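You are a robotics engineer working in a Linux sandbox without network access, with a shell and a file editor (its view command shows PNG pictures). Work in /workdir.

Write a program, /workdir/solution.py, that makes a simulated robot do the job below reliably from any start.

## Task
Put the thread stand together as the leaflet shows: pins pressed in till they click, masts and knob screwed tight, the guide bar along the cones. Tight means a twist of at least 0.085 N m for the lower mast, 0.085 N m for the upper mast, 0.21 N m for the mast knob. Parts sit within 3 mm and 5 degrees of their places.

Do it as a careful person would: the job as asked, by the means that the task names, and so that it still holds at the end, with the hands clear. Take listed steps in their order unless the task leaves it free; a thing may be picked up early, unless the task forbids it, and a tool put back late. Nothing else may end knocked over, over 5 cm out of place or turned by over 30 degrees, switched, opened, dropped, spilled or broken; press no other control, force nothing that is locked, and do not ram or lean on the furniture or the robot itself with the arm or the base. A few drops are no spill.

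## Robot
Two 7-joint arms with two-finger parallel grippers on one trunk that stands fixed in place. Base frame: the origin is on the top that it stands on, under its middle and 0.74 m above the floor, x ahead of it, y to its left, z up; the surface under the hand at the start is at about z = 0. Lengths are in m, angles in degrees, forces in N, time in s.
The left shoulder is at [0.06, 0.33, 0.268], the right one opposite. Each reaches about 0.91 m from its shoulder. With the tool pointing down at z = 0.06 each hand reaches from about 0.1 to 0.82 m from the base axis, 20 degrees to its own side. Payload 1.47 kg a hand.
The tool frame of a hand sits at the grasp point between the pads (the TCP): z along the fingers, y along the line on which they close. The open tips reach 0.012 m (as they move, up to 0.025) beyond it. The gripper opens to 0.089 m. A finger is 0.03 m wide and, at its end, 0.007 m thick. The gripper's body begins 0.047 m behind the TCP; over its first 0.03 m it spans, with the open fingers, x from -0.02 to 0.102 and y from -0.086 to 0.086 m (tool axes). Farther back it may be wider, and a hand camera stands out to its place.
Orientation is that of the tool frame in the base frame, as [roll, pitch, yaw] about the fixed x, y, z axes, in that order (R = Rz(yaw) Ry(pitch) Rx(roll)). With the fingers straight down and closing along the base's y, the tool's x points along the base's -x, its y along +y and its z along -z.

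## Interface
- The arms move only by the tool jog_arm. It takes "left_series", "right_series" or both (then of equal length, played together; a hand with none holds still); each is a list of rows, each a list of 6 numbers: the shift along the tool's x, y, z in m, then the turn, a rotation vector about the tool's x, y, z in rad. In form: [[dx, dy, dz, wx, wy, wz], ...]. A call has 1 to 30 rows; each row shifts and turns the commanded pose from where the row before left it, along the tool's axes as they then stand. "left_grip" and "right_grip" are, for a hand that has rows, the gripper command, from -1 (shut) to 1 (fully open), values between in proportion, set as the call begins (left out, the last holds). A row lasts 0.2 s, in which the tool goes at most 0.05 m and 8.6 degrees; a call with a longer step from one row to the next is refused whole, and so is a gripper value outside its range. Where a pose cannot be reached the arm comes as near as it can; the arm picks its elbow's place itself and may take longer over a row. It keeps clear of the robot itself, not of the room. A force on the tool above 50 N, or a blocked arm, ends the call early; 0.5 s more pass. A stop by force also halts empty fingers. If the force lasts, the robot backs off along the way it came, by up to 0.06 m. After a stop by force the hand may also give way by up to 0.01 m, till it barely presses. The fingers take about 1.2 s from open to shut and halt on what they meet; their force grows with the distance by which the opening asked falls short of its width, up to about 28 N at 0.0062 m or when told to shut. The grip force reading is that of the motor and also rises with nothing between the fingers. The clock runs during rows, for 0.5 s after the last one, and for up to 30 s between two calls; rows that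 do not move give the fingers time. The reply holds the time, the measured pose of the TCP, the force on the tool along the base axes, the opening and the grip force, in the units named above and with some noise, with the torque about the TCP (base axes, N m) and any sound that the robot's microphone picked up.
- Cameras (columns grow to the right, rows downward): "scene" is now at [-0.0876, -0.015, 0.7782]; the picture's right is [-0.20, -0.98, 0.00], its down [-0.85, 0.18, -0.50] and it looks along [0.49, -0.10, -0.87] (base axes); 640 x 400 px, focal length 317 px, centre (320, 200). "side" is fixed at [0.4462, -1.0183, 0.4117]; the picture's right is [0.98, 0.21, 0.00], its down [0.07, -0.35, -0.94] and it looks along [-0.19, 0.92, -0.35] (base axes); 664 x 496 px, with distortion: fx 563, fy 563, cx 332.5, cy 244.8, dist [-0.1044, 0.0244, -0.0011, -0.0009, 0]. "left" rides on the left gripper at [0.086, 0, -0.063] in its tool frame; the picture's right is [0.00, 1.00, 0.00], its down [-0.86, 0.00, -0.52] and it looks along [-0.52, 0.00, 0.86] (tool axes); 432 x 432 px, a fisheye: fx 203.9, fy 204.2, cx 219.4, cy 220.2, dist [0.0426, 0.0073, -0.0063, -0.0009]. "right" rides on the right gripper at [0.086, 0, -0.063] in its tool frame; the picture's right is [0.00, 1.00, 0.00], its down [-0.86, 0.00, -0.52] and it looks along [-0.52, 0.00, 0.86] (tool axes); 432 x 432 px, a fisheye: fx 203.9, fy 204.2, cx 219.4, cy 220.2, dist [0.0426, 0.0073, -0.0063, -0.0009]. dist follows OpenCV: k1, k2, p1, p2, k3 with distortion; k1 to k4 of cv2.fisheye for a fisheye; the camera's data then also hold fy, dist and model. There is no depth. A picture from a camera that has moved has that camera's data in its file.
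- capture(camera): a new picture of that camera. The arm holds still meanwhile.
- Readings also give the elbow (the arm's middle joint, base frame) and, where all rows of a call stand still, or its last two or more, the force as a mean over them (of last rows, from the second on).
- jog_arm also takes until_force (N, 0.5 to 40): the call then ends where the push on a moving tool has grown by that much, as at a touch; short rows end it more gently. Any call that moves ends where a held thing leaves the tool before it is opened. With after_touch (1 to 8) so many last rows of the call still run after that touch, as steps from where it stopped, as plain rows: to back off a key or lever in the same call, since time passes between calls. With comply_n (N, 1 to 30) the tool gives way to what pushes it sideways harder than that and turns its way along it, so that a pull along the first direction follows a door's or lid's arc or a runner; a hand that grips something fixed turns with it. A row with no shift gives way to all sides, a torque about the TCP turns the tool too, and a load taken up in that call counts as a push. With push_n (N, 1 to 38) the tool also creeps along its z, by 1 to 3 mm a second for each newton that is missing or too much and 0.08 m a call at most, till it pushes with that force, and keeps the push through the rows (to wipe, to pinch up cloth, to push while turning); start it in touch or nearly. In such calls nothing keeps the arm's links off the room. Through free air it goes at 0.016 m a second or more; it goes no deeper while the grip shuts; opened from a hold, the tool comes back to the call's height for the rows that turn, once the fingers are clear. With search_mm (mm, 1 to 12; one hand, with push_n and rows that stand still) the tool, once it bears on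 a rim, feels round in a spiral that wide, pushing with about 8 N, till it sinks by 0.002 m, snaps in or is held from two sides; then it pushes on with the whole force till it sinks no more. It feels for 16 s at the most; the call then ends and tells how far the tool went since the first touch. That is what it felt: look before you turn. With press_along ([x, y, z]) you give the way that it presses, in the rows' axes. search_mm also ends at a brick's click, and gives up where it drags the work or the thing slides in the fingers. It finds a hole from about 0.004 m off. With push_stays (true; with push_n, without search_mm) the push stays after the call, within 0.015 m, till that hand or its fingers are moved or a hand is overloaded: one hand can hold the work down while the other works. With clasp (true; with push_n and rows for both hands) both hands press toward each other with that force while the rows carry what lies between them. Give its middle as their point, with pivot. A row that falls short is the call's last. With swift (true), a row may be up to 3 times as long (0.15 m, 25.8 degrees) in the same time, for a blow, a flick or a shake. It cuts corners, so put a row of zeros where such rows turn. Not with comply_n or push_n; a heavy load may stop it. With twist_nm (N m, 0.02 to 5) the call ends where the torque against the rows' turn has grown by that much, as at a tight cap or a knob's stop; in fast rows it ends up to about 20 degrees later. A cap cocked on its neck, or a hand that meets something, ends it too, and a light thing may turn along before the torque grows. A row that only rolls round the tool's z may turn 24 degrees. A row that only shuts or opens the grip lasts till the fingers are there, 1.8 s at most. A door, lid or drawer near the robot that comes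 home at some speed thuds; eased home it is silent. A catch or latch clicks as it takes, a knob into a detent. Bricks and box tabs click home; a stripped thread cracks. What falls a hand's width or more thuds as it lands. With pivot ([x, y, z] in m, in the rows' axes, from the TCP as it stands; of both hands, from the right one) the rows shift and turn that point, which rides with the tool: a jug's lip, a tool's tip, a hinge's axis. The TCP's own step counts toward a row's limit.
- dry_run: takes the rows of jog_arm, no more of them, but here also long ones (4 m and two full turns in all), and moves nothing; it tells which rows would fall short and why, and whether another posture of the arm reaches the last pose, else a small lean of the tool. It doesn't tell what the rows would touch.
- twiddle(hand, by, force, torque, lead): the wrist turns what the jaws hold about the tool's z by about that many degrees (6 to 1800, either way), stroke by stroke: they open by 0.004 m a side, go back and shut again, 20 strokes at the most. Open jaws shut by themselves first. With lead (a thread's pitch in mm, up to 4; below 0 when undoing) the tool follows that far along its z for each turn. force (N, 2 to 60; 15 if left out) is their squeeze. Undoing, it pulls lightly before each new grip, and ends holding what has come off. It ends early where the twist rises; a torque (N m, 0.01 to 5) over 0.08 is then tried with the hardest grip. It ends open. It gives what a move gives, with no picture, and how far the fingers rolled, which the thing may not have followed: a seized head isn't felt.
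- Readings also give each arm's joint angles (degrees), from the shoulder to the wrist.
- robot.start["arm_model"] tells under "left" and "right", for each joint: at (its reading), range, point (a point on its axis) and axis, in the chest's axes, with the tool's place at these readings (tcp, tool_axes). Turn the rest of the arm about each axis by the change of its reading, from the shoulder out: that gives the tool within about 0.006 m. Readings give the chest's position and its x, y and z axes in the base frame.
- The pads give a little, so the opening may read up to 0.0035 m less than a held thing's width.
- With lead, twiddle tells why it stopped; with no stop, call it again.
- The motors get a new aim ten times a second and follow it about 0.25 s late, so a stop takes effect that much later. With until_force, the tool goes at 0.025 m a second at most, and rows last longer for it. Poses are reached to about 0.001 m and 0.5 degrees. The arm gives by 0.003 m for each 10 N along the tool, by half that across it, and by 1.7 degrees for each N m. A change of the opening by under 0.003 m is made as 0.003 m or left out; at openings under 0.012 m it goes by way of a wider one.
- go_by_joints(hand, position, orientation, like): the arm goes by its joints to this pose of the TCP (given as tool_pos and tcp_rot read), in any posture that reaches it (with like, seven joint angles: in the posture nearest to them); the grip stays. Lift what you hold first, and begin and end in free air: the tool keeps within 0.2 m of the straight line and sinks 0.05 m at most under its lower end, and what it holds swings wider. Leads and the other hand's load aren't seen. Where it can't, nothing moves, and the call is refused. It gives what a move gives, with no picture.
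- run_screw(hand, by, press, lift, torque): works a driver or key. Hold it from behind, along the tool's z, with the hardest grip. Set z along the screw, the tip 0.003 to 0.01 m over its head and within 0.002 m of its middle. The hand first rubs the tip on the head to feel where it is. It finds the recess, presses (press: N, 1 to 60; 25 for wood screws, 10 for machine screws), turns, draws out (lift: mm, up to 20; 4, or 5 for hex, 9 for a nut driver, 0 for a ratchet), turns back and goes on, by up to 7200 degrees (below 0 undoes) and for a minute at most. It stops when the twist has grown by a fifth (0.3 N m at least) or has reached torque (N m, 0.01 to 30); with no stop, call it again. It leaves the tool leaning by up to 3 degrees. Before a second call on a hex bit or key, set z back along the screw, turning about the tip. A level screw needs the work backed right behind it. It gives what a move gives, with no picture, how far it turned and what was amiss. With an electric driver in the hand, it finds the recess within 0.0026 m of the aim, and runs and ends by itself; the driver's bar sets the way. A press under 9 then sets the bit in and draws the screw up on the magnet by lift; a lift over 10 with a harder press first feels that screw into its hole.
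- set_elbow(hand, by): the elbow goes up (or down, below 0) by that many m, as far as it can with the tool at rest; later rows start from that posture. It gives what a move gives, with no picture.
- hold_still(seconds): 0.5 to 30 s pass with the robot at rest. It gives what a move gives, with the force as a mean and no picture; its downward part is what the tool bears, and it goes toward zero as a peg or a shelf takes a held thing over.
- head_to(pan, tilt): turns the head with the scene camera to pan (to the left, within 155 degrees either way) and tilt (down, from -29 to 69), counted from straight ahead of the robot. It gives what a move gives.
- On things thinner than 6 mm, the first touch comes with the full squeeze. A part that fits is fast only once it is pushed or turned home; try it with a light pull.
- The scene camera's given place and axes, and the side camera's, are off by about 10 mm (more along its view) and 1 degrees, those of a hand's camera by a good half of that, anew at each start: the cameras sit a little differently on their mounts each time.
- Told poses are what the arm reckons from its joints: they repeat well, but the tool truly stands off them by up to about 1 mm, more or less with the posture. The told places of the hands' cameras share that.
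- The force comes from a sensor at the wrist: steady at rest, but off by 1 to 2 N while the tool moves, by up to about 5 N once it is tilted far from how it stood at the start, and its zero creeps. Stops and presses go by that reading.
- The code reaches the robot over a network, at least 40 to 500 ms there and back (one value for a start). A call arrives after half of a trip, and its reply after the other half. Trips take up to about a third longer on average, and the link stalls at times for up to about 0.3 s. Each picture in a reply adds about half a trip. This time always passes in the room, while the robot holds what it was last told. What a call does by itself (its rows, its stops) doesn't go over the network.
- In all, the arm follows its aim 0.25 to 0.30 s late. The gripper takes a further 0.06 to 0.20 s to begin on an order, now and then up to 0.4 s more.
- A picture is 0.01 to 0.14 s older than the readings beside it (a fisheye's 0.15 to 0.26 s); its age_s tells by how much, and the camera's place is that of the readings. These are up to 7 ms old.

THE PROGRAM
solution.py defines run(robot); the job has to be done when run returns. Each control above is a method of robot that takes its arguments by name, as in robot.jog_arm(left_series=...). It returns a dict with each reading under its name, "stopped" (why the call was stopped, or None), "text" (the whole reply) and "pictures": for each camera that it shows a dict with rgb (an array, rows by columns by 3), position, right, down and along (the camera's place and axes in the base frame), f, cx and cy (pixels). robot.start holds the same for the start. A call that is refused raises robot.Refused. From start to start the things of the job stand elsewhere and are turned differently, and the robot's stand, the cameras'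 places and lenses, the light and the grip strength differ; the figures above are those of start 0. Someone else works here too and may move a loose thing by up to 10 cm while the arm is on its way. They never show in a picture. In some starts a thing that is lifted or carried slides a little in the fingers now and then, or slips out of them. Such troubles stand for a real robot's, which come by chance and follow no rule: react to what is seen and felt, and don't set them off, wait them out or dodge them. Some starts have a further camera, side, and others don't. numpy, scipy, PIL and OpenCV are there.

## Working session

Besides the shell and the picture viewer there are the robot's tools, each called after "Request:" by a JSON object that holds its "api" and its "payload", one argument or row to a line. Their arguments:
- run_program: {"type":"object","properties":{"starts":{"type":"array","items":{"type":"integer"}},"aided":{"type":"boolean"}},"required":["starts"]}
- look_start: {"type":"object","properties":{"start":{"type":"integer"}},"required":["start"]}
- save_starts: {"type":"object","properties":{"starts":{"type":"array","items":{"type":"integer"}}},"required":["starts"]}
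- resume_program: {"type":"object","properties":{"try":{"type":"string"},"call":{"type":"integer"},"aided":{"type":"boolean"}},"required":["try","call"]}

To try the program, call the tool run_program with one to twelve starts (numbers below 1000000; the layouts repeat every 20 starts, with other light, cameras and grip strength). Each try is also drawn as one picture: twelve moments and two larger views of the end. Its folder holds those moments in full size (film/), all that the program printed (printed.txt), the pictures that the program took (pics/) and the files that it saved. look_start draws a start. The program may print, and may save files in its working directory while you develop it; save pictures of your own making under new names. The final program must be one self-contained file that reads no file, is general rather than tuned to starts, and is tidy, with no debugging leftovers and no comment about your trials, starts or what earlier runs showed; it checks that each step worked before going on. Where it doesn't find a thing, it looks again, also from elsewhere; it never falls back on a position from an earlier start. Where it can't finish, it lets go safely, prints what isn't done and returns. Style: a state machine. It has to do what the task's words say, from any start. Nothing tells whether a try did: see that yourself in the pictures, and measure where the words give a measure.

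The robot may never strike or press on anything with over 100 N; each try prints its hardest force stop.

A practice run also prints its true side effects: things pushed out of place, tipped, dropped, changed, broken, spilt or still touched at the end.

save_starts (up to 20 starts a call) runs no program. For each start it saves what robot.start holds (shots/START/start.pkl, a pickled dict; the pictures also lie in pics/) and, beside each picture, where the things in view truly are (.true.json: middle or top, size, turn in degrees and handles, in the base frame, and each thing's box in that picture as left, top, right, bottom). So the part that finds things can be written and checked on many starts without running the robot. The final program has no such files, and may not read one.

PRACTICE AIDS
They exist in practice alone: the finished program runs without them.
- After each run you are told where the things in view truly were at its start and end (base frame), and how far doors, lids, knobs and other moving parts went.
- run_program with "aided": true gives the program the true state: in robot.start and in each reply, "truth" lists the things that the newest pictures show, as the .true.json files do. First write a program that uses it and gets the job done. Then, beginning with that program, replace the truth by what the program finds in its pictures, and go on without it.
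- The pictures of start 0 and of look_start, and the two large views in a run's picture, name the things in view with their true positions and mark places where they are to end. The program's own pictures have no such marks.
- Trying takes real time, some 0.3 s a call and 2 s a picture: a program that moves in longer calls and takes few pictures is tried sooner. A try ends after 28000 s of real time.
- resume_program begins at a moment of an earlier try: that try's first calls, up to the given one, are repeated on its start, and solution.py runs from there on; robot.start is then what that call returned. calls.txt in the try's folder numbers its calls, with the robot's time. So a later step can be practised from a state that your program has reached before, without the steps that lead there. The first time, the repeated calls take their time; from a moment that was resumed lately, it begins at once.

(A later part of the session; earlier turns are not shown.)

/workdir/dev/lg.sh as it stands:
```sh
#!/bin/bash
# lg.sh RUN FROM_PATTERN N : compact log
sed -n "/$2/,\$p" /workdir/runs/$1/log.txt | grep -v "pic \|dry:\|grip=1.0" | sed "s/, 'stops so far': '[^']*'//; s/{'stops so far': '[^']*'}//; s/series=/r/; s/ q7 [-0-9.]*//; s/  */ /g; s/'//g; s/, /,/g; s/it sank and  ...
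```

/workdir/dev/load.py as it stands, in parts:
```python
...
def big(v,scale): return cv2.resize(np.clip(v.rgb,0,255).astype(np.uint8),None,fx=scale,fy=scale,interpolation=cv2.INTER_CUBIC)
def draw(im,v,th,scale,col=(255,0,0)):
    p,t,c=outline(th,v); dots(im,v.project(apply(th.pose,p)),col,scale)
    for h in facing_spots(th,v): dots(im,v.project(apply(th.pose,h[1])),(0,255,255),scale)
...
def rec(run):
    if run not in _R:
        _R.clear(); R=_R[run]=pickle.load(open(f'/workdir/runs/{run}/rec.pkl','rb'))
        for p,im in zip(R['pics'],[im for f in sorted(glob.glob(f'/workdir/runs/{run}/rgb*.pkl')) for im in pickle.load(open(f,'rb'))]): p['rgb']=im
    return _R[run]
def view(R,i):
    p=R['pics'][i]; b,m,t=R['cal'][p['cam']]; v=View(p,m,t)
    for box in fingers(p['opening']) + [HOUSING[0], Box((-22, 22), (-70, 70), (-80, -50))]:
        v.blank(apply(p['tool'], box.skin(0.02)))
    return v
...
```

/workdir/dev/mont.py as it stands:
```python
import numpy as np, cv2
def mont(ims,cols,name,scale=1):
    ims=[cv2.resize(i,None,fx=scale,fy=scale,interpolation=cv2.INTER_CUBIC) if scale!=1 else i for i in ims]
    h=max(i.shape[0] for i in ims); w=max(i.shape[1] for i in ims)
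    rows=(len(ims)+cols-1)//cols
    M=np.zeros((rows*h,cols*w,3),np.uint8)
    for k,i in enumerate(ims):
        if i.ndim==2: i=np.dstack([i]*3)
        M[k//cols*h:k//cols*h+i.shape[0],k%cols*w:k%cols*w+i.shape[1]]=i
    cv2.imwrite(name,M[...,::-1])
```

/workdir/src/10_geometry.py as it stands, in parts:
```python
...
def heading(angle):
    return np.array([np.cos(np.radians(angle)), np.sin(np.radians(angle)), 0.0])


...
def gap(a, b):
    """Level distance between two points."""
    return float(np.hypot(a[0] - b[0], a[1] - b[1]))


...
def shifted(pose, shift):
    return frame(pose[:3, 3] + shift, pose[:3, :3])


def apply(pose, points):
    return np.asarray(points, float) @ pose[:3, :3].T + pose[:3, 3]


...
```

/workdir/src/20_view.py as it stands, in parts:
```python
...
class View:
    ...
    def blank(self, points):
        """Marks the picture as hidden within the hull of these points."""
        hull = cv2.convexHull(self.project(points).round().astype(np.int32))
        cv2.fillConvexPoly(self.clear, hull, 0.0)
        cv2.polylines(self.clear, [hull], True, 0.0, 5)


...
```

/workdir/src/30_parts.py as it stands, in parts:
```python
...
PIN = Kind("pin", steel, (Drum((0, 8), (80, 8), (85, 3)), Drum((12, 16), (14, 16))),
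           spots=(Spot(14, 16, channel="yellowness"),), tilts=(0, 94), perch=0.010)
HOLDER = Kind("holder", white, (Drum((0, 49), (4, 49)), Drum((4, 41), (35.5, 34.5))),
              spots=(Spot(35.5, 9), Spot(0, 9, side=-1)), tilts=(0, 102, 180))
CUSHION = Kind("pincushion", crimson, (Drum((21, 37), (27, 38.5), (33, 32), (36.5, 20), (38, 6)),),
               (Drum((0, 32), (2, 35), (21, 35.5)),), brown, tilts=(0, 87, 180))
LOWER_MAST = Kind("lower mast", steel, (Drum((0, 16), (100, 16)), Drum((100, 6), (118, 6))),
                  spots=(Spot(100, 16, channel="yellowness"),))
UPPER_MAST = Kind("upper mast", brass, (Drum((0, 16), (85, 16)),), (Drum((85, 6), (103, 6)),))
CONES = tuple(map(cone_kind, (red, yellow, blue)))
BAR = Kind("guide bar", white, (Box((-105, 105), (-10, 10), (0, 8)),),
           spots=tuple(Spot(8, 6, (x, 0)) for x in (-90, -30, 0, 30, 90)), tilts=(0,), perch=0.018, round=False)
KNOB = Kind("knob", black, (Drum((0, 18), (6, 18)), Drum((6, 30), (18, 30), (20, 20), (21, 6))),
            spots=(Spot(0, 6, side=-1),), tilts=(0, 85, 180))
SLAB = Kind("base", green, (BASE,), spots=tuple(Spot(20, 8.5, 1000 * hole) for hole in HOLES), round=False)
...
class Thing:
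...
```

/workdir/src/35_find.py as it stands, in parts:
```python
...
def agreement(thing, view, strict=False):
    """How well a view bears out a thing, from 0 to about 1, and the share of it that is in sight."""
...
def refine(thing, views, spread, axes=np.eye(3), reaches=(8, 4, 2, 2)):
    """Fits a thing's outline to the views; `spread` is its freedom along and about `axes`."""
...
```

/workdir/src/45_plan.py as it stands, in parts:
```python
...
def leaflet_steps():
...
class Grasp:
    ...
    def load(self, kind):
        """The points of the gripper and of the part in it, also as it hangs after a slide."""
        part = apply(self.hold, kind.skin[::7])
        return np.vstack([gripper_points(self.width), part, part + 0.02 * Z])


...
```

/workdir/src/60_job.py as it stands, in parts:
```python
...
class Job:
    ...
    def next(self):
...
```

```bash
cd /workdir && cat src/20_view.py src/35_find.py; grep -c LOCATE runs/023_start*/log.txt | tr '\n' ' '; grep -h -A5 "LOCATE" runs/023_start{2,3,4,7,11,15,0}/log.txt | grep "LOCATE\| base " | cut -c1-80 | paste - - | head -20
```

```text
# ---------------------------------------------------------------- pictures

class View:
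    """A picture and the camera that took it, corrected by `mount` and `tint`."""

    def __init__(self, picture, mount=np.eye(4), tint=1.0):
        axes = np.column_stack([picture[key] for key in ("right", "down", "along")])
        self.told = frame(picture["position"], Rotation.from_matrix(axes).as_matrix())
        self.focal = np.array([picture["f"], picture.get("fy", picture["f"])])
        self.middle = np.array([picture["cx"], picture["cy"]])
        self.fisheye = picture["dist"] if picture.get("model") == "fisheye" else None
        self.raw = cv2.GaussianBlur(picture["rgb"].astype(np.float32), (0, 0), 0.7)
        self.clear = np.zeros(self.raw.shape[:2], np.float32)
        self.clear[3:-3, 3:-3] = 1.0
        if self.fisheye is not None:
            rows, columns = np.indices(self.clear.shape)
            self.clear *= np.hypot(columns - self.middle[0], rows - self.middle[1]) < 1.13 * self.focal[0]
        self.correct(mount, tint)

    def correct(self, mount, tint):
        self.pose = self.told @ mount
        self.eye = self.pose[:3, 3]
        self.rgb = (self.raw * tint).astype(np.float32)
        red, green, blue = np.log(self.rgb + 6.0).transpose(2, 0, 1)
        self.warmth, self.yellowness, self.light = red - green, green - blue, (red + green) / 2
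        self.colours = self.rgb @ np.array([[1, 0, 0.2], [-1, 1, 0.2], [0, -1, 0.1]], np.float32)
        self.maps = {}

    def bend(self, angle):
        return angle * np.polyval([*self.fisheye[::-1], 1.0], angle ** 2)

    def project(self, points, pose=None):
        p = apply(inverse(self.pose if pose is None else pose), points)
        if self.fisheye is None:
            return self.middle + self.focal * p[..., :2] / np.maximum(p[..., 2:], 1e-6)
        off = np.linalg.norm(p[..., :2], axis=-1, keepdims=True) + 1e-12
        angle = np.minimum(np.arctan2(off, p[..., 2:]), 1.5)
        return self.middle + self.focal * p[..., :2] * self.bend(angle) / off

    def usual(self, image, size, scale):
        """The median of each pixel's surroundings, leaving out what is hidden."""
        nearest = distance_transform_edt(self.clear == 0, return_distances=False, return_indices=True)
        return (cv2.medianBlur(np.clip(image[tuple(nearest)] * scale + 20, 0, 255).astype(np.uint8), size) - 20.0) / scale

    def shows(self, points):
        return sample(self.clear, self.project(points)) > 0.99

    def blank(self, points):
        """Marks the picture as hidden within the hull of these points."""
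        hull = cv2.convexHull(self.project(points).round().astype(np.int32))
        cv2.fillConvexPoly(self.clear, hull, 0.0)
        cv2.polylines(self.clear, [hull], True, 0.0, 5)


def sample(image, pixels):
    """Reads an image between its pixels; zero outside of it."""
    listed = pixels.reshape(-1, 2).astype(np.float32)
    width = 1024
    padded = np.vstack([listed, np.zeros((width - len(listed) % width, 2), np.float32)])
    values = cv2.remap(image, padded.reshape(-1, width, 2), None, cv2.INTER_LINEAR)
    return values.reshape(len(padded), -1)[:len(listed)].reshape(pixels.shape[:-1] + image.shape[2:])


def rim(corners, eye, spacing=0.015):
    """Points on the outline of a convex solid seen from `eye`, and the way the outline runs."""
    rays = (corners - eye) @ swing(Z, corners.mean(axis=0) - eye)
    seen = rays[:, :2] / np.maximum(rays[:, 2:], 1e-4)
    order = cv2.convexHull((seen * 1000).astype(np.float32), returnPoints=False)[:, 0]
    loop = corners[np.r_[order, order[0]]]
    run = np.r_[0.0, np.cumsum(np.linalg.norm(np.diff(unit(loop - eye), axis=0), axis=1))]
    stops = np.linspace(0.0, run[-1], max(12, int(run[-1] / spacing)), endpoint=False)

    def at(shift):
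        return np.column_stack([np.interp((stops + shift) % run[-1], run, c) for c in loop.T])

    return at(0.0), unit(at(0.002) - at(-0.002))


def normals(view, points, tangents):
    """Picture points of an outline and the unit steps that lead out of it."""
    pixels = view.project(points)
    along = unit(view.project(points + 1e-4 * tangents) - pixels)
    return pixels, np.stack([along[..., 1], -along[..., 0]], axis=-1)


@dataclass
class Trace:
    """Where a picture shows the edges that belong to some points of a model."""
    view: View
    points: np.ndarray
    found: np.ndarray
    outward: np.ndarray
    weight: np.ndarray

    def misfit(self, pose, camera=None, swell=0.0):
        pixels = self.view.project(apply(pose, self.points), camera)
        return (np.sum((pixels - self.found) * self.outward, axis=1) + swell) * self.weight


def trace(view, image, pose, points, tangents, reach, full):
    """Seeks the steepest fall of `image` within `reach` pixels across an outline.

    A fall of `full` per pixel gets the whole weight; in a colour image any change counts.
    """
    pixels, outward = normals(view, apply(pose, points), tangents @ pose[:3, :3].T)
    steps = np.arange(-reach - 1.0, reach + 1.01, 0.5)
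    line = pixels[:, None] + steps[:, None] * outward[:, None]
    profile = sample(image, line)
    fall = profile[:, :-2] - profile[:, 2:]
    if fall.ndim == 3:
        fall = np.linalg.norm(fall, axis=2)
    steps = steps[1:-1]
    peak = np.argmax(fall * np.exp(-0.5 * (steps / reach) ** 2), axis=1)
    height = fall[np.arange(len(fall)), peak]
    mass = np.maximum(fall - 0.5 * height[:, None], 0.0) * (np.abs(steps - steps[peak, None]) <= 1.5) + 1e-9
    offset = mass @ steps / mass.sum(axis=1)
    weight = np.clip(height / full, 0.0, 1.0) * (sample(view.clear, line).min(axis=1) > 0.99)
    return Trace(view, points, pixels + offset[:, None] * outward, outward, weight)


def solve(misfit, start, spread):
    """Robust fit of parameters that are expected within `spread` of zero."""
    spread = np.asarray(spread, float)

    def terms(scaled):
        pixels = misfit(scaled * spread)
        return np.r_[np.sign(pixels) * np.sqrt(np.log1p((pixels / 0.6) ** 2)), 2.0 * scaled]

    return least_squares(terms, start / spread, method="lm", diff_step=None, xtol=1e-4, ftol=1e-4).x * spread
# ---------------------------------------------------------------- finding things

def likeness(view, colour):
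    if colour not in view.maps:
        view.maps[colour] = colour(view).astype(np.float32)
    return view.maps[colour]


def patches(thing, view, coloured):
    """For each colour of a thing: where the view shows it, and which points of the outline bound it."""
    for colour, bounds in ((thing.colour, coloured), (thing.kind.trim_colour, ~coloured)):
        if colour and bounds.any():
            yield likeness(view, colour), bounds


def outline(thing, view):
    """The thing's visible edges in its own frame: points, tangents, and which bound its colour."""
    kind, eye = thing.kind, apply(inverse(thing.pose), view.eye)
    march = np.linspace(-0.06, 0.06, 81)
    edges = []
    for solid in kind.solids:
        points, tangents = rim(solid.corners, eye)
        rays = points[:, None] + march[:, None] * unit(eye - points)[:, None]
        free, coloured = np.ones(len(points), bool), np.full(len(points), solid in kind.body)
        for other in set(kind.solids) - {solid}:
            alike = solid in kind.body and other in kind.body
            free &= other.distance(rays[:, alike | (march >= 0)]).min(axis=1) > 2e-4
            if kind.trim_colour:  # the other colour may cover what lies just within the edge
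                within = 0.003 * unit(solid.corners.mean(axis=0) - points)
                coloured ^= other.distance(rays[:, march > 0.004] + within[:, None]).min(axis=1) < 0
        edges.append((points[free], tangents[free], coloured[free]))
    return tuple(map(np.concatenate, zip(*edges)))


def facing_spots(thing, view):
    """For each spot that faces the camera: the image in which it stands out, and its rim."""
    eye = apply(inverse(thing.pose), view.eye)
    for spot in thing.kind.spots:
        disc = Drum((spot.z, spot.width)).corners + flat(spot.at) / 1000
        if spot.side * unit(eye - disc[0])[2] > 0.4:
            yield -getattr(view, spot.channel), *rim(disc, eye)


def snugness(thing, view, points, tangents, strength):
    """How exactly the edges follow an outline once that is shifted and swollen a little."""
    edge = trace(view, view.colours, thing.pose, points, tangents, 3, 1e-6)
    offsets, moves, snug = edge.misfit(thing.pose), np.c_[edge.outward, np.ones(len(points))], 1.0
    for _ in range(2):
        pull = moves.T * strength * snug
        move = np.linalg.solve(pull @ moves + 0.075 * len(points) * np.eye(3), pull @ offsets)
        snug = np.exp(-((offsets - moves @ move) / 0.65) ** 2)
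    return snug


def agreement(thing, view, strict=False):
    """How well a view bears out a thing, from 0 to about 1, and the share of it that is in sight."""
    def across(image, points, tangents, reach):
        pixels, outward = normals(view, apply(thing.pose, points), tangents @ thing.pose[:3, :3].T)
        seen = sample(view.clear, pixels + 3 * outward) * sample(view.clear, pixels - 3 * outward) > 0.99
        sideways = outward[:, ::-1] * [1, -1]
        return [sample(image, pixels + step) for step in
                (-reach * outward, reach * outward, -reach * sideways, reach * sideways)] + [seen]

    kind = thing.kind
    points, tangents, coloured = outline(thing, view)
    inner, outer, before, behind, seen = across(view.colours, points, tangents, 1.5)
    if seen.mean() < (0.3 if strict else 0.08) or not (kind.trim_colour or (seen & coloured).any()):
        return 0.0, 0.0
    change = np.linalg.norm(inner - outer, axis=1) - np.linalg.norm(before - behind, axis=1)
    edges, weight = ramp(change / (inner[:, 2] + outer[:, 2] + 1.0), 0.0, 0.12) * seen, seen * 1.0
    if strict:
        edges *= snugness(thing, view, points, tangents, edges)
    if kind.thin:  # its ends tell a rod from any other straight edge
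        flank = (np.abs(tangents[:, 2]) > 0.9) & (np.abs(np.hypot(*points[:, :2].T) - kind.girth / 2) < 0.001)
        weight[flank] /= 4
    marks = [np.average(edges, weights=weight)]
    depth = max(2.2, 0.09 * view.focal[0] * min(kind.girth, 0.03) / np.linalg.norm(view.eye - thing.centre))
    for image, bounds in patches(thing, view, coloured):
        inner, outer = across(image, points, tangents, depth)[:2]
        if (seen & bounds).any():
            marks.append(0.02 + 0.98 * np.average(inner * (1.0 - 0.7 * outer), weights=weight * bounds))
    spots = [across(*spot, 1.5) for spot in facing_spots(thing, view)]
    spots = [ramp(inner - outer, 0.0, 0.1)[shown].mean() for inner, outer, _, _, shown in spots if shown.any()]
    factor = 0.6 + 0.52 * np.mean(spots) if spots else 1.0
    return float(factor * np.prod(marks) ** (1 / len(marks))), float(seen.mean())


def verdict(thing, views, strict=False):
    """The agreement of several views; near ones count more."""
    scores, shares = np.array([agreement(thing, view, strict) for view in views]).T
    nearness = np.array([1 / np.linalg.norm(view.eye - thing.centre) for view in views])
    return float(np.average(scores, weights=shares * nearness ** 2) if shares.any() else 0.0)


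def refine(thing, views, spread, axes=np.eye(3), reaches=(8, 4, 2, 2)):
    """Fits a thing's outline to the views; `spread` is its freedom along and about `axes`."""
    start, centre = thing.pose, thing.centre
    about = frame(centre, axes)
    spread = np.r_[spread[:3], np.radians(spread[3:]), 1.0] + 1e-6
    guess = np.zeros(7)
    thing = Thing(thing.kind, start, views=tuple(views))

    def posed(v):
        return about @ twisted(v[:6]) @ inverse(about) @ start

    for reach in reaches:
        traces = []
        for view in (view for view in views if view.shows(apply(thing.pose, thing.kind.corners)).any()):
            points, tangents, coloured = outline(thing, view)
            if reach > 4:
                traces += [trace(view, image, thing.pose, points[bounds], tangents[bounds], reach, 0.2)
                           for image, bounds in patches(thing, view, coloured)]
            else:
                traces.append(trace(view, view.colours, thing.pose, points, tangents, reach, 5.0))
                traces += [trace(view, image, thing.pose, *edge, reach, 0.05) for image, *edge in facing_spots(thing, view)]
        if not traces:
            break
        guess = solve(lambda v: np.concatenate([t.misfit(posed(v), swell=v[6]) for t in traces]) * min(1, 3 / reach),
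                      guess, spread)
        thing.pose = posed(guess)
    thing.score = verdict(thing, views)
    return thing


def hunches(kind, views, centre, reach, rotations, level, cell):
    """Rough poses round a spot of the table at which the views show a patch of the kind's colour."""
    grid = np.stack(np.meshgrid(*[np.arange(c - reach, c + reach, cell) for c in centre[:2]], [0.0]), -1)[:, :, 0]
    colours = list(filter(None, (Thing(kind, frame(rotation=rotations[0])).colour, kind.trim_colour)))
    images = [np.max([likeness(view, colour) for colour in colours], axis=0) for view in views]
    layers, found = {}, []

    def layer(offset):
        z = round(offset[2] / 0.01)
        if z not in layers:
            total, weight = 0.0, 1.0
            for view, image in zip(views, images):
                pixels = view.project(grid + Z * z * 0.01)
                share = sample(view.clear, pixels) / np.sum((grid - view.eye) ** 2, axis=-1)
                total, weight = total + share * sample(image, pixels), weight + share
            layers[z] = (total / weight).astype(np.float32)
        return cv2.warpAffine(layers[z], np.c_[np.eye(2), -offset[:2] / cell], grid.shape[1::-1])

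    body = np.vstack([solid.corners for solid in (kind.solids if kind.trim_colour else kind.body)])
    for rotation in rotations:
        pose = frame(-rotation @ kind.middle, rotation)
        pose[2, 3] += level - Thing(kind, pose).bottom
        corners = apply(pose, body)
        points, tangents = rim(corners, 10 * Z, kind.size / 60)
        outward = np.cross(Z, tangents)
        core = np.linspace(body.min(axis=0), body.max(axis=0), 12)[1:-1] * (Z if kind.round else X + Z)
        inner = np.vstack([points[::2] - 0.004 * outward[::2], apply(pose, core)])
        votes = np.mean([layer(p) for p in inner], axis=0) - np.mean([layer(p) for p in points + 0.007 * outward], axis=0)
        peaks = (votes == cv2.dilate(votes, np.ones((7, 7)))) & (votes > 0.08)
        found += [Thing(kind, shifted(pose, p), float(vote)) for p, vote in zip(grid[peaks], votes[peaks])]
    return sorted(found, key=lambda thing: -thing.score)


def distinct(things, distance, angle=181.0):
    """Drops things that nearly repeat a better one."""
    kept = []
    for thing in sorted(things, key=lambda t: -t.score):
        if not any(gap(thing.centre, other.centre) < distance
                   and between(thing.pose[:3, 2], other.pose[:3, 2]) < angle for other in kept):
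            kept.append(thing)
    return kept


def settle(thing, views, supports, reaches=(4, 2, 2)):
    """Fits a loose thing, and sets it quite upright and quite on its support if it is nearly so."""
    kind = thing.kind
    if kind.round:
        give = 1.0 if kind.thin and thing.tilt < 30 else 12.0
        thing = refine(thing, views, [0.006, 0.006, 0.005, give, give, 10.0], reaches=reaches)
    else:
        thing = refine(thing, views, [0.008, 0.006, 0.005, 0.0, 2.0, 10.0], thing.pose[:3, :3], reaches)
    rotation, upright = thing.pose[:3, :3], thing.tilt < (1.5 if kind is BAR else 5.0 if kind.size > 0.03 else 9.0)
    if upright:
        rotation = swing(rotation[:, 2], Z) @ rotation
    pose = frame(thing.centre, rotation) @ frame(-kind.middle)
    lifts = [sunk(apply(pose, kind.skin), supports)] + [kind.perch - pose[2, 3]] * (upright and kind.perch > 0)
    lift = min(lifts, key=abs)
    if abs(lift) < 0.004:
        spin = 0.0 if upright and kind.round else 3.0
        thing = refine(Thing(kind, shifted(pose, lift * Z)), views, [0.003, 0.003, 0, 0, 0, spin], reaches=(2, 2))
    odd = min(abs(thing.tilt - tilt) for tilt in kind.tilts) > 20
    doubt = 0.02 * (thing.tilt > 25) + 0.06 * odd + ramp(lift, 0.004, 0.05) + 0.08 * ramp(-lift, 0.004, 0.01)
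    thing.score = verdict(thing, views, strict=True) - doubt
    return thing


def lengthwise(thing, views):
    """The best pose of a long thing when it is slid along itself or turned end for end."""
    kind = thing.kind
    along, flips = (Z, (0, 180)) if kind.round else (X, (0,))
    guesses = [Thing(kind, thing.pose @ frame(kind.middle + along * slide, turn(X, flip)) @ frame(-kind.middle))
               for slide, flip in itertools.product(np.linspace(-0.4, 0.4, 25) * kind.size, flips)]
    return max(guesses, key=lambda guess: verdict(guess, views, strict=True))


def search(kind, views, centre, reach, level, tilts, free):
    """Rough poses of things of a kind round a spot, the likeliest first; `free` tells where one could be."""
    for tilt in tilts:
        yaws = range(0, 360 if kind.round else 180, 6 if kind.thin or kind is BAR else 15)
        rotations = [turn(Z, yaw) @ turn(X, tilt) for yaw in ([0] if kind.round and tilt % 180 == 0 else yaws)]
        rough = hunches(kind, views, centre, reach, rotations, level, 0.002 if kind.thin and not tilt else 0.004)
        yield from distinct(list(filter(free, rough[:400])), 0.012 if kind.thin else 0.02, 40)[:16 if kind.thin else 9]


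def spot_flat(kind, views, centre, reach, rotations):
    """The likeliest place of a big thing on the table, or None."""
    rough = distinct(hunches(kind, views, centre, reach, rotations, 0.0, kind.size / 32), 0.02)
    fitted = [refine(thing, views, [0.015, 0.015, 0, 0, 0, 4], reaches=(12, 8, 5, 3)) for thing in rough[:8]]
    return max((thing for thing in fitted if thing.score > 0.5), key=lambda thing: thing.score, default=None)


def turns(pose, most, tilt=0):
    """Rotations that differ from a pose's by up to `most` about the vertical."""
    return [pose[:3, :3] @ turn(Z, yaw) @ turn(X, tilt) for yaw in range(-most, most + 1, 5)]
runs/023_start0/log.txt:1 runs/023_start1/log.txt:0 runs/023_start11/log.txt:1 runs/023_start15/log.txt:4 runs/023_start17/log.txt:1 runs/023_start19/log.txt:0 runs/023_start2/log.txt:5 runs/023_start3/log.txt:1 runs/023_start4/log.txt:1 runs/023_start5/log.txt:0 runs/023_start7/log.txt:3 runs/023_start8/log.txt:1  471.6 LOCATE pincushion call 159	 486.5   base [314.3, -100.3] 96.49
 533.0 LOCATE lower mast call 188	 549.1   base [314.6, -100.9] 97.59
 732.4 LOCATE red cone call 217	 746.7   base [314.7, -100.7] 97.54
 892.5 LOCATE upper mast call 285	 908.0   SETBACK the base is not in sight
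 911.7 LOCATE upper mast call 295	 924.1   base [314.8, -100.6] 97.57
 711.7 LOCATE red cone call 237	 726.5   base [283.0, -105.9] 84.32
 414.4 LOCATE pincushion call 163	 430.4   base [257.0, -80.3] 93.85
 841.1 LOCATE pincushion call 294	 859.5   base [271.3, -134.3] 89.45
 910.1 LOCATE lower mast call 322	 929.0   base [271.0, -134.3] 88.42
1086.6 LOCATE red cone call 354	1105.0   base [271.1, -134.6] 88.36
 494.0 LOCATE lower mast call 194	 509.6   base [279.8, -27.6] 98.77
 427.0 LOCATE pincushion call 162	 443.3   base [289.8, -187.1] 99.87
 662.7 LOCATE red cone call 207	 677.8   base [291.6, -187.5] 99.93
 861.5 LOCATE blue cone call 287	 876.6   base [291.3, -188.5] 99.81
 917.6 LOCATE upper mast call 312	 934.3   base [291.6, -187.8] 99.89
 453.7 LOCATE pincushion call 166	 470.4   base [253.1, -79.5] 83.7
```

```bash
cd /workdir && cat > /tmp/p4.py <<'EOF'
exec(open('/workdir/dev/load.py').read())
K = {k.name: k for k in (PIN, HOLDER, CUSHION, LOWER_MAST, UPPER_MAST, *CONES, BAR, KNOB)}
S={s.name:s for s in leaflet_steps()}
for st in (2,7,15,4):
    R=rec(f'023_start{st}'); out=[]
    for i,p in enumerate(R['pics']):
        if p['state'] in('carry',):
            v=view(R,i)
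            for th in [Thing(K[n],q) for n,q in p['fitted']]+[Thing(S[p['step']].kind,p['tool']@p['hold'])]: v.blank(apply(th.pose,th.kind.corners))
            slab=Thing(SLAB,R['base']); sc,sh=agreement(slab,v); r=refine(slab,[v],[0.003,0.003,0,0,0,1])
            wrong=[agreement(Thing(SLAB,shifted(R['base'],d*heading(a))),v)[0] for d in(0.005,) for a in (0,90,180,270)]
            out.append('%s %.2f/%.2f s%.1f d%.1f w%.2f'%(p['step'][-6:],sc,r.score,sh,1000*gap(r.centre,slab.centre),max(wrong)))
    print(st,' | '.join(out))
EOF
python3 /tmp/p4.py
```

```text
2 ft pin 1.12/1.11 s0.7 d0.4 w0.74 | le pin 0.96/1.05 s0.8 d0.4 w0.54 | ht pin 0.79/0.60 s0.6 d7.1 w0.89 | holder 0.98/0.99 s0.8 d0.5 w0.81 | holder 0.98/0.98 s0.7 d0.4 w0.74 | holder 0.99/0.99 s0.4 d0.8 w0.84 | ushion 0.62/0.90 s0.6 d7.7 w0.90 | ushion 0.62/0.89 s0.6 d6.8 w0.93 | r mast 0.66/0.95 s0.6 d5.0 w0.93 | r mast 0.64/0.95 s0.6 d5.2 w0.94 | d cone 0.82/0.94 s0.5 d2.0 w0.78 | d cone 0.83/0.95 s0.5 d2.3 w0.79 | w cone 0.96/0.97 s0.5 d0.6 w0.66 | e cone 0.00/0.00 s0.0 d1.7 w0.00 | r mast 0.84/0.96 s0.6 d2.6 w0.91 | r mast 0.82/0.96 s0.6 d3.0 w0.93 | de bar 0.88/0.91 s0.1 d0.7 w0.73 | knob 0.97/0.97 s0.5 d0.7 w0.89
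7 ft pin 1.06/1.10 s0.7 d1.1 w0.65 | le pin 1.08/1.11 s0.8 d0.5 w0.58 | ht pin 1.06/1.07 s0.8 d0.6 w0.52 | holder 0.95/1.00 s0.9 d1.2 w0.67 | holder 0.96/0.98 s0.8 d0.5 w0.72 | holder 0.98/1.00 s0.5 d1.1 w0.73 | ushion 0.61/0.92 s0.6 d7.4 w0.96 | ushion 0.61/0.93 s0.6 d7.4 w0.96 | r mast 0.66/0.96 s0.6 d4.7 w0.94 | r mast 0.66/0.96 s0.6 d4.7 w0.93 | d cone 0.72/0.94 s0.5 d2.5 w0.92 | d cone 0.71/0.93 s0.5 d2.6 w0.91 | w cone 0.96/0.99 s0.5 d0.7 w0.73 | e cone 0.88/0.88 s0.4 d1.7 w0.76 | r mast 0.98/0.99 s0.5 d0.4 w0.80 | de bar 0.87/0.98 s0.1 d0.8 w0.87 | knob 0.97/0.98 s0.5 d0.4 w0.88
15 ft pin 1.09/1.12 s0.6 d1.2 w0.73 | le pin 1.12/1.12 s0.8 d0.9 w0.54 | ht pin 1.12/1.12 s0.5 d0.5 w0.64 | holder 0.97/0.99 s0.8 d1.5 w0.74 | holder 0.97/0.99 s0.8 d1.1 w0.68 | holder 0.90/1.00 s0.7 d2.2 w0.66 | ushion 0.65/0.97 s0.7 d6.7 w0.98 | ushion 0.66/0.96 s0.7 d7.2 w0.98 | r mast 0.99/1.00 s0.6 d1.2 w0.69 | d cone 0.82/0.95 s0.5 d2.9 w0.77 | d cone 0.85/0.96 s0.5 d2.3 w0.77 | w cone 0.73/0.00 s0.1 d1.4 w0.28 | e cone 0.82/0.92 s0.5 d1.4 w0.86 | e cone 0.82/0.93 s0.6 d1.4 w0.86 | r mast 0.83/0.98 s0.6 d2.7 w0.89 | r mast 0.89/0.98 s0.6 d2.0 w0.91 | de bar 0.88/0.88 s0.3 d1.4 w0.82 | knob 0.84/0.85 s0.2 d0.9 w0.81
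4 ft pin 1.12/1.12 s0.6 d0.0 w0.72 | le pin 1.08/1.08 s0.8 d0.3 w0.63 | ht pin 0.87/0.82 s0.7 d5.0 w0.82 | holder 1.00/1.00 s0.8 d0.1 w0.75 | holder 0.99/1.00 s0.8 d0.1 w0.72 | holder 0.99/1.00 s0.7 d0.4 w0.71 | ushion 0.65/0.95 s0.7 d6.0 w0.95 | ushion 1.00/1.00 s0.5 d0.8 w0.85 | r mast 1.00/1.00 s0.6 d0.1 w0.68 | d cone 0.00/0.00 s0.0 d0.0 w0.00 | w cone 0.97/0.99 s0.5 d0.4 w0.72 | e cone 0.92/0.93 s0.7 d0.5 w0.77 | r mast 0.97/0.97 s0.5 d0.4 w0.70 | de bar 0.97/0.96 s0.1 d0.2 w0.71 | knob 0.95/0.00 s0.1 d1.0 w0.67
```

```bash
cd /workdir && cat src/25_base.py | head -24; cat > /tmp/p5.py <<'EOF'
exec(open('/workdir/dev/load.py').read())
R=rec('023_start2'); ims=[]
for st in ('pincushion','lower mast'):
    i=next(i for i,p in enumerate(R['pics']) if p['state']=='carry' and p['step']==st)
    v=view(R,i); im=big(v,1.5); draw(im,v,Thing(SLAB,R['base']),1.5); ims.append(im); print(R['pics'][i].get('age_s'))
cv2.imwrite('/tmp/a.png',np.hstack(ims)[...,::-1])
EOF
python3 /tmp/p5.py
```

```text
# ---------------------------------------------------------------- the stand's base
# Its frame has x along the long side, to the left, and y from the stud to the holes.

BASE = Box((-125, 125), (-75, 75), (0, 20))
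BASE_TOP = 0.020
HOLES = np.array([[x, 0.035, BASE_TOP] for x in (0.085, 0.0, -0.085)])
STUD = np.array([0.0, -0.045, BASE_TOP])
RING = np.array([-0.082, -0.040, BASE_TOP])
BORE = Drum((0, 8.5))
BASE_COLOUR = np.array([0.887, 1.0, 0.819])


def level_pose(x, y, yaw, z=0.0):
    return frame((x, y, z), turn(Z, yaw))


def spot_base(view):
    """The base's pose from a view of the whole table, or None."""
    cell = 0.003
    grid = np.stack(np.meshgrid(np.arange(-0.1, 0.8, cell), np.arange(-0.7, 0.7, cell), [BASE_TOP]), -1)[:, :, 0]
    pixels = view.project(grid)
    green = (sample(view.warmth, pixels) < -0.01) & (sample(view.yellowness, pixels) > 0.08)
    green = cv2.morphologyEx(green.astype(np.uint8), cv2.MORPH_OPEN, np.ones((5, 5)))
    for contour in cv2.findContours(green, cv2.RETR_EXTERNAL, cv2.CHAIN_APPROX_SIMPLE)[0]:
0.251
0.204
```

View /tmp/a.png

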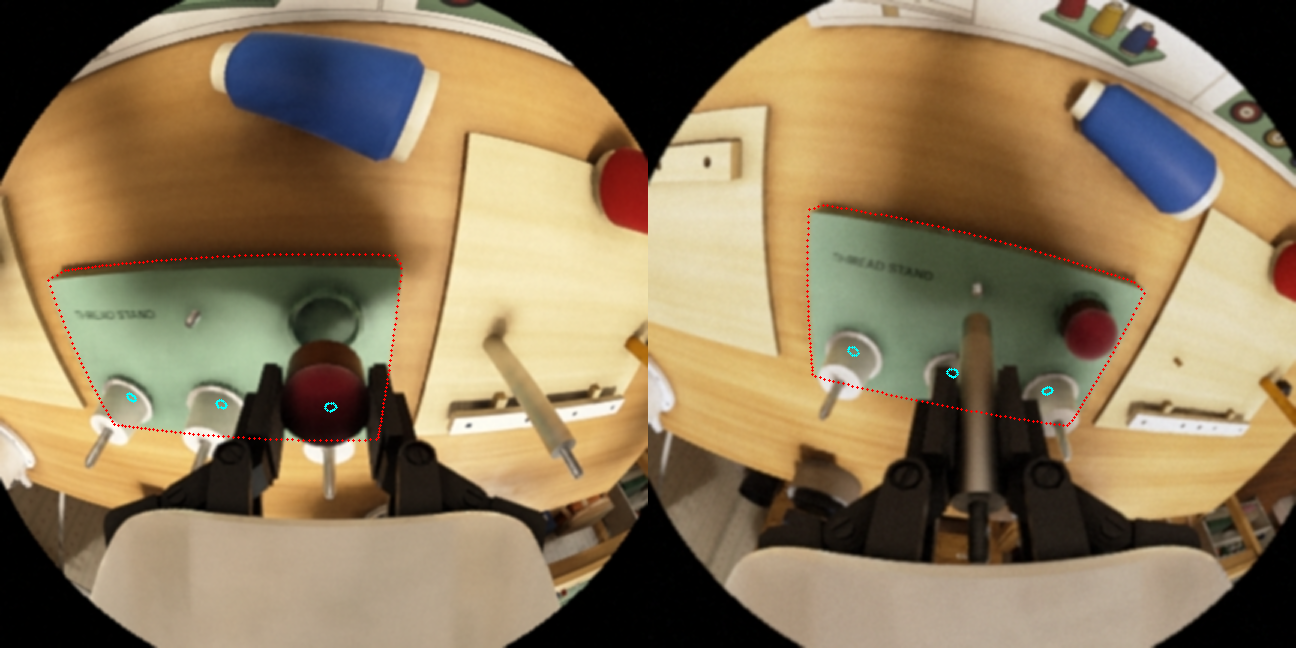

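```bash
cd /workdir && dev/lg.sh 023_start19 "PLAN middle pin" 30 170; grep -h -B12 "left the tool'" runs/023_start{15,4}/log.txt | grep "plan \|left the tool\|grip=-1" | cut -c1-170
```

```text
 170.3 PLAN middle pin call 80
 170.3 plan left lean 0 slant 0 roll -47->-50 w 8.0 cost 0.00 cpu 0.3
 170.3 PICK middle pin call 81
 175.6 jog l r16 grip=-0.42 -> [275.9,133.5,150.6] F [0.1,-0.7,0.3] w 0.0257 
 175.6 fit: pin 0.65 at [274.5,134.0,52.5] tilt 0 ERR [-0.5,1.0,-0.5] truetilt 0 moved [-0.7,0.4,0.0]
 175.6 fit: pin 0.65 at [274.5,134.0,52.5] tilt 0 ERR [-0.5,1.0,-0.5] truetilt 0 moved [-0.5,0.3,0.0]
 183.0 jog l force=6.0 r19 -> [274.8,134.2,53.8] F [0.3,-0.1,0.5] w 0.0257 
 185.0 jog l r1 grip=-1.0 -> [274.8,134.2,53.9] F [0.0,-0.2,0.4] w 0.0081 
 187.6 jog l force=10.0 r7 -> [274.8,134.2,68.9] F [0.0,-0.6,0.2] w 0.0081 foot 25.1
 187.6 CARRY middle pin call 87
 190.7 jog l r16 -> [197.0,-79.3,198.5] F [0.1,-0.8,0.3] w 0.0 {stopped: row 11 (left): the held thing left the tool,heard: thud} foot 154.7
 190.7 SETBACK stopped in row 11 (left hand): the held thing left the tool; the commanded pose is now the measured one
 190.7 RECOVER middle pin call 88
 192.6 jog l r1 grip=-0.42 -> [196.9,-79.6,198.3] F [0.1,-0.4,0.5] w 0.0259 foot 154.5
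 194.8 FIND middle pin call 90
 237.4 found pin 0.46 at [205.0,-47.4,26.3] tilt 93 ERR [-0.0,-0.4,0.3] truetilt 93
 237.4 PLAN middle pin call 108
 237.4 plan left lean 76 slant 17 roll -44->-65 w 8.0 cost 4.03 cpu 0.2
 237.4 PICK middle pin call 109
 252.1 jog l r13 grip=-0.42 -> [200.6,-59.0,87.6] F [0.2,-0.4,0.7] w 0.0265 
 252.1 fit: pin 0.54 at [205.4,-44.8,26.3] tilt 93 ERR [0.4,2.2,0.3] truetilt 93 moved [0.5,2.6,0.0]
 252.1 fit: pin 0.42 at [204.6,-46.6,26.3] tilt 93 ERR [-0.4,0.4,0.3] truetilt 93 moved [0.2,0.6,0.0]
 257.1 jog l force=6.0 r7 -> [203.8,-48.5,50.3] F [0.4,-0.5,0.5] w 0.0265 
 259.0 jog l r1 grip=-1.0 -> [203.6,-48.6,50.4] F [0.1,-0.4,0.5] w 0.0081 
 261.6 jog l force=10.0 r7 -> [203.7,-49.2,65.1] F [0.4,-0.5,-0.1] w 0.0081 foot 43.5
 261.6 CARRY middle pin call 115
 265.8 jog l r25 -> [207.2,-67.6,184.1] F [0.3,-0.3,0.1] w 0.0 {stopped: row 16 (left): the held thing left the tool,heard: thud} foot 135.3
 265.8 SETBACK stopped in row 16 (left hand): the held thing left the tool; the commanded pose is now the measured one
 265.8 RECOVER middle pin call 116
 267.9 jog l r1 grip=-0.42 -> [207.4,-67.6,184.1] F [0.3,-0.2,0.3] w 0.0259 foot 135.3
 730.0   plan right lean 62 slant 33 roll -37->67 w 46.7 cost 1.03 cpu 1.0
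 743.8     jog r series=1 grip=-1.0 -> [496.9, -682.0, 29.7] F [0.0, -0.5, 0.4] w 0.0437 q7 26.3  
 749.2     jog r series=30 -> [435.3, -557.0, 191.9] F [-0.3, -0.3, 0.6] w 0.016 q7 -14.2 {'stopped': 'row 11 (right): the held thing left the tool', 'heard': 'thud'} foo
 407.5     jog l series=1 grip=-1.0 -> [284.6, 181.1, 45.5] F [0.3, -0.1, 0.7] w 0.0388 q7 27.4  
 438.2     jog l series=25 -> [302.0, -160.2, 104.5] F [0.0, -0.3, 0.6] w 0.0268 q7 41.9 {'stopped': 'row 25 (left): the held thing left the tool'} foot 67.7
```

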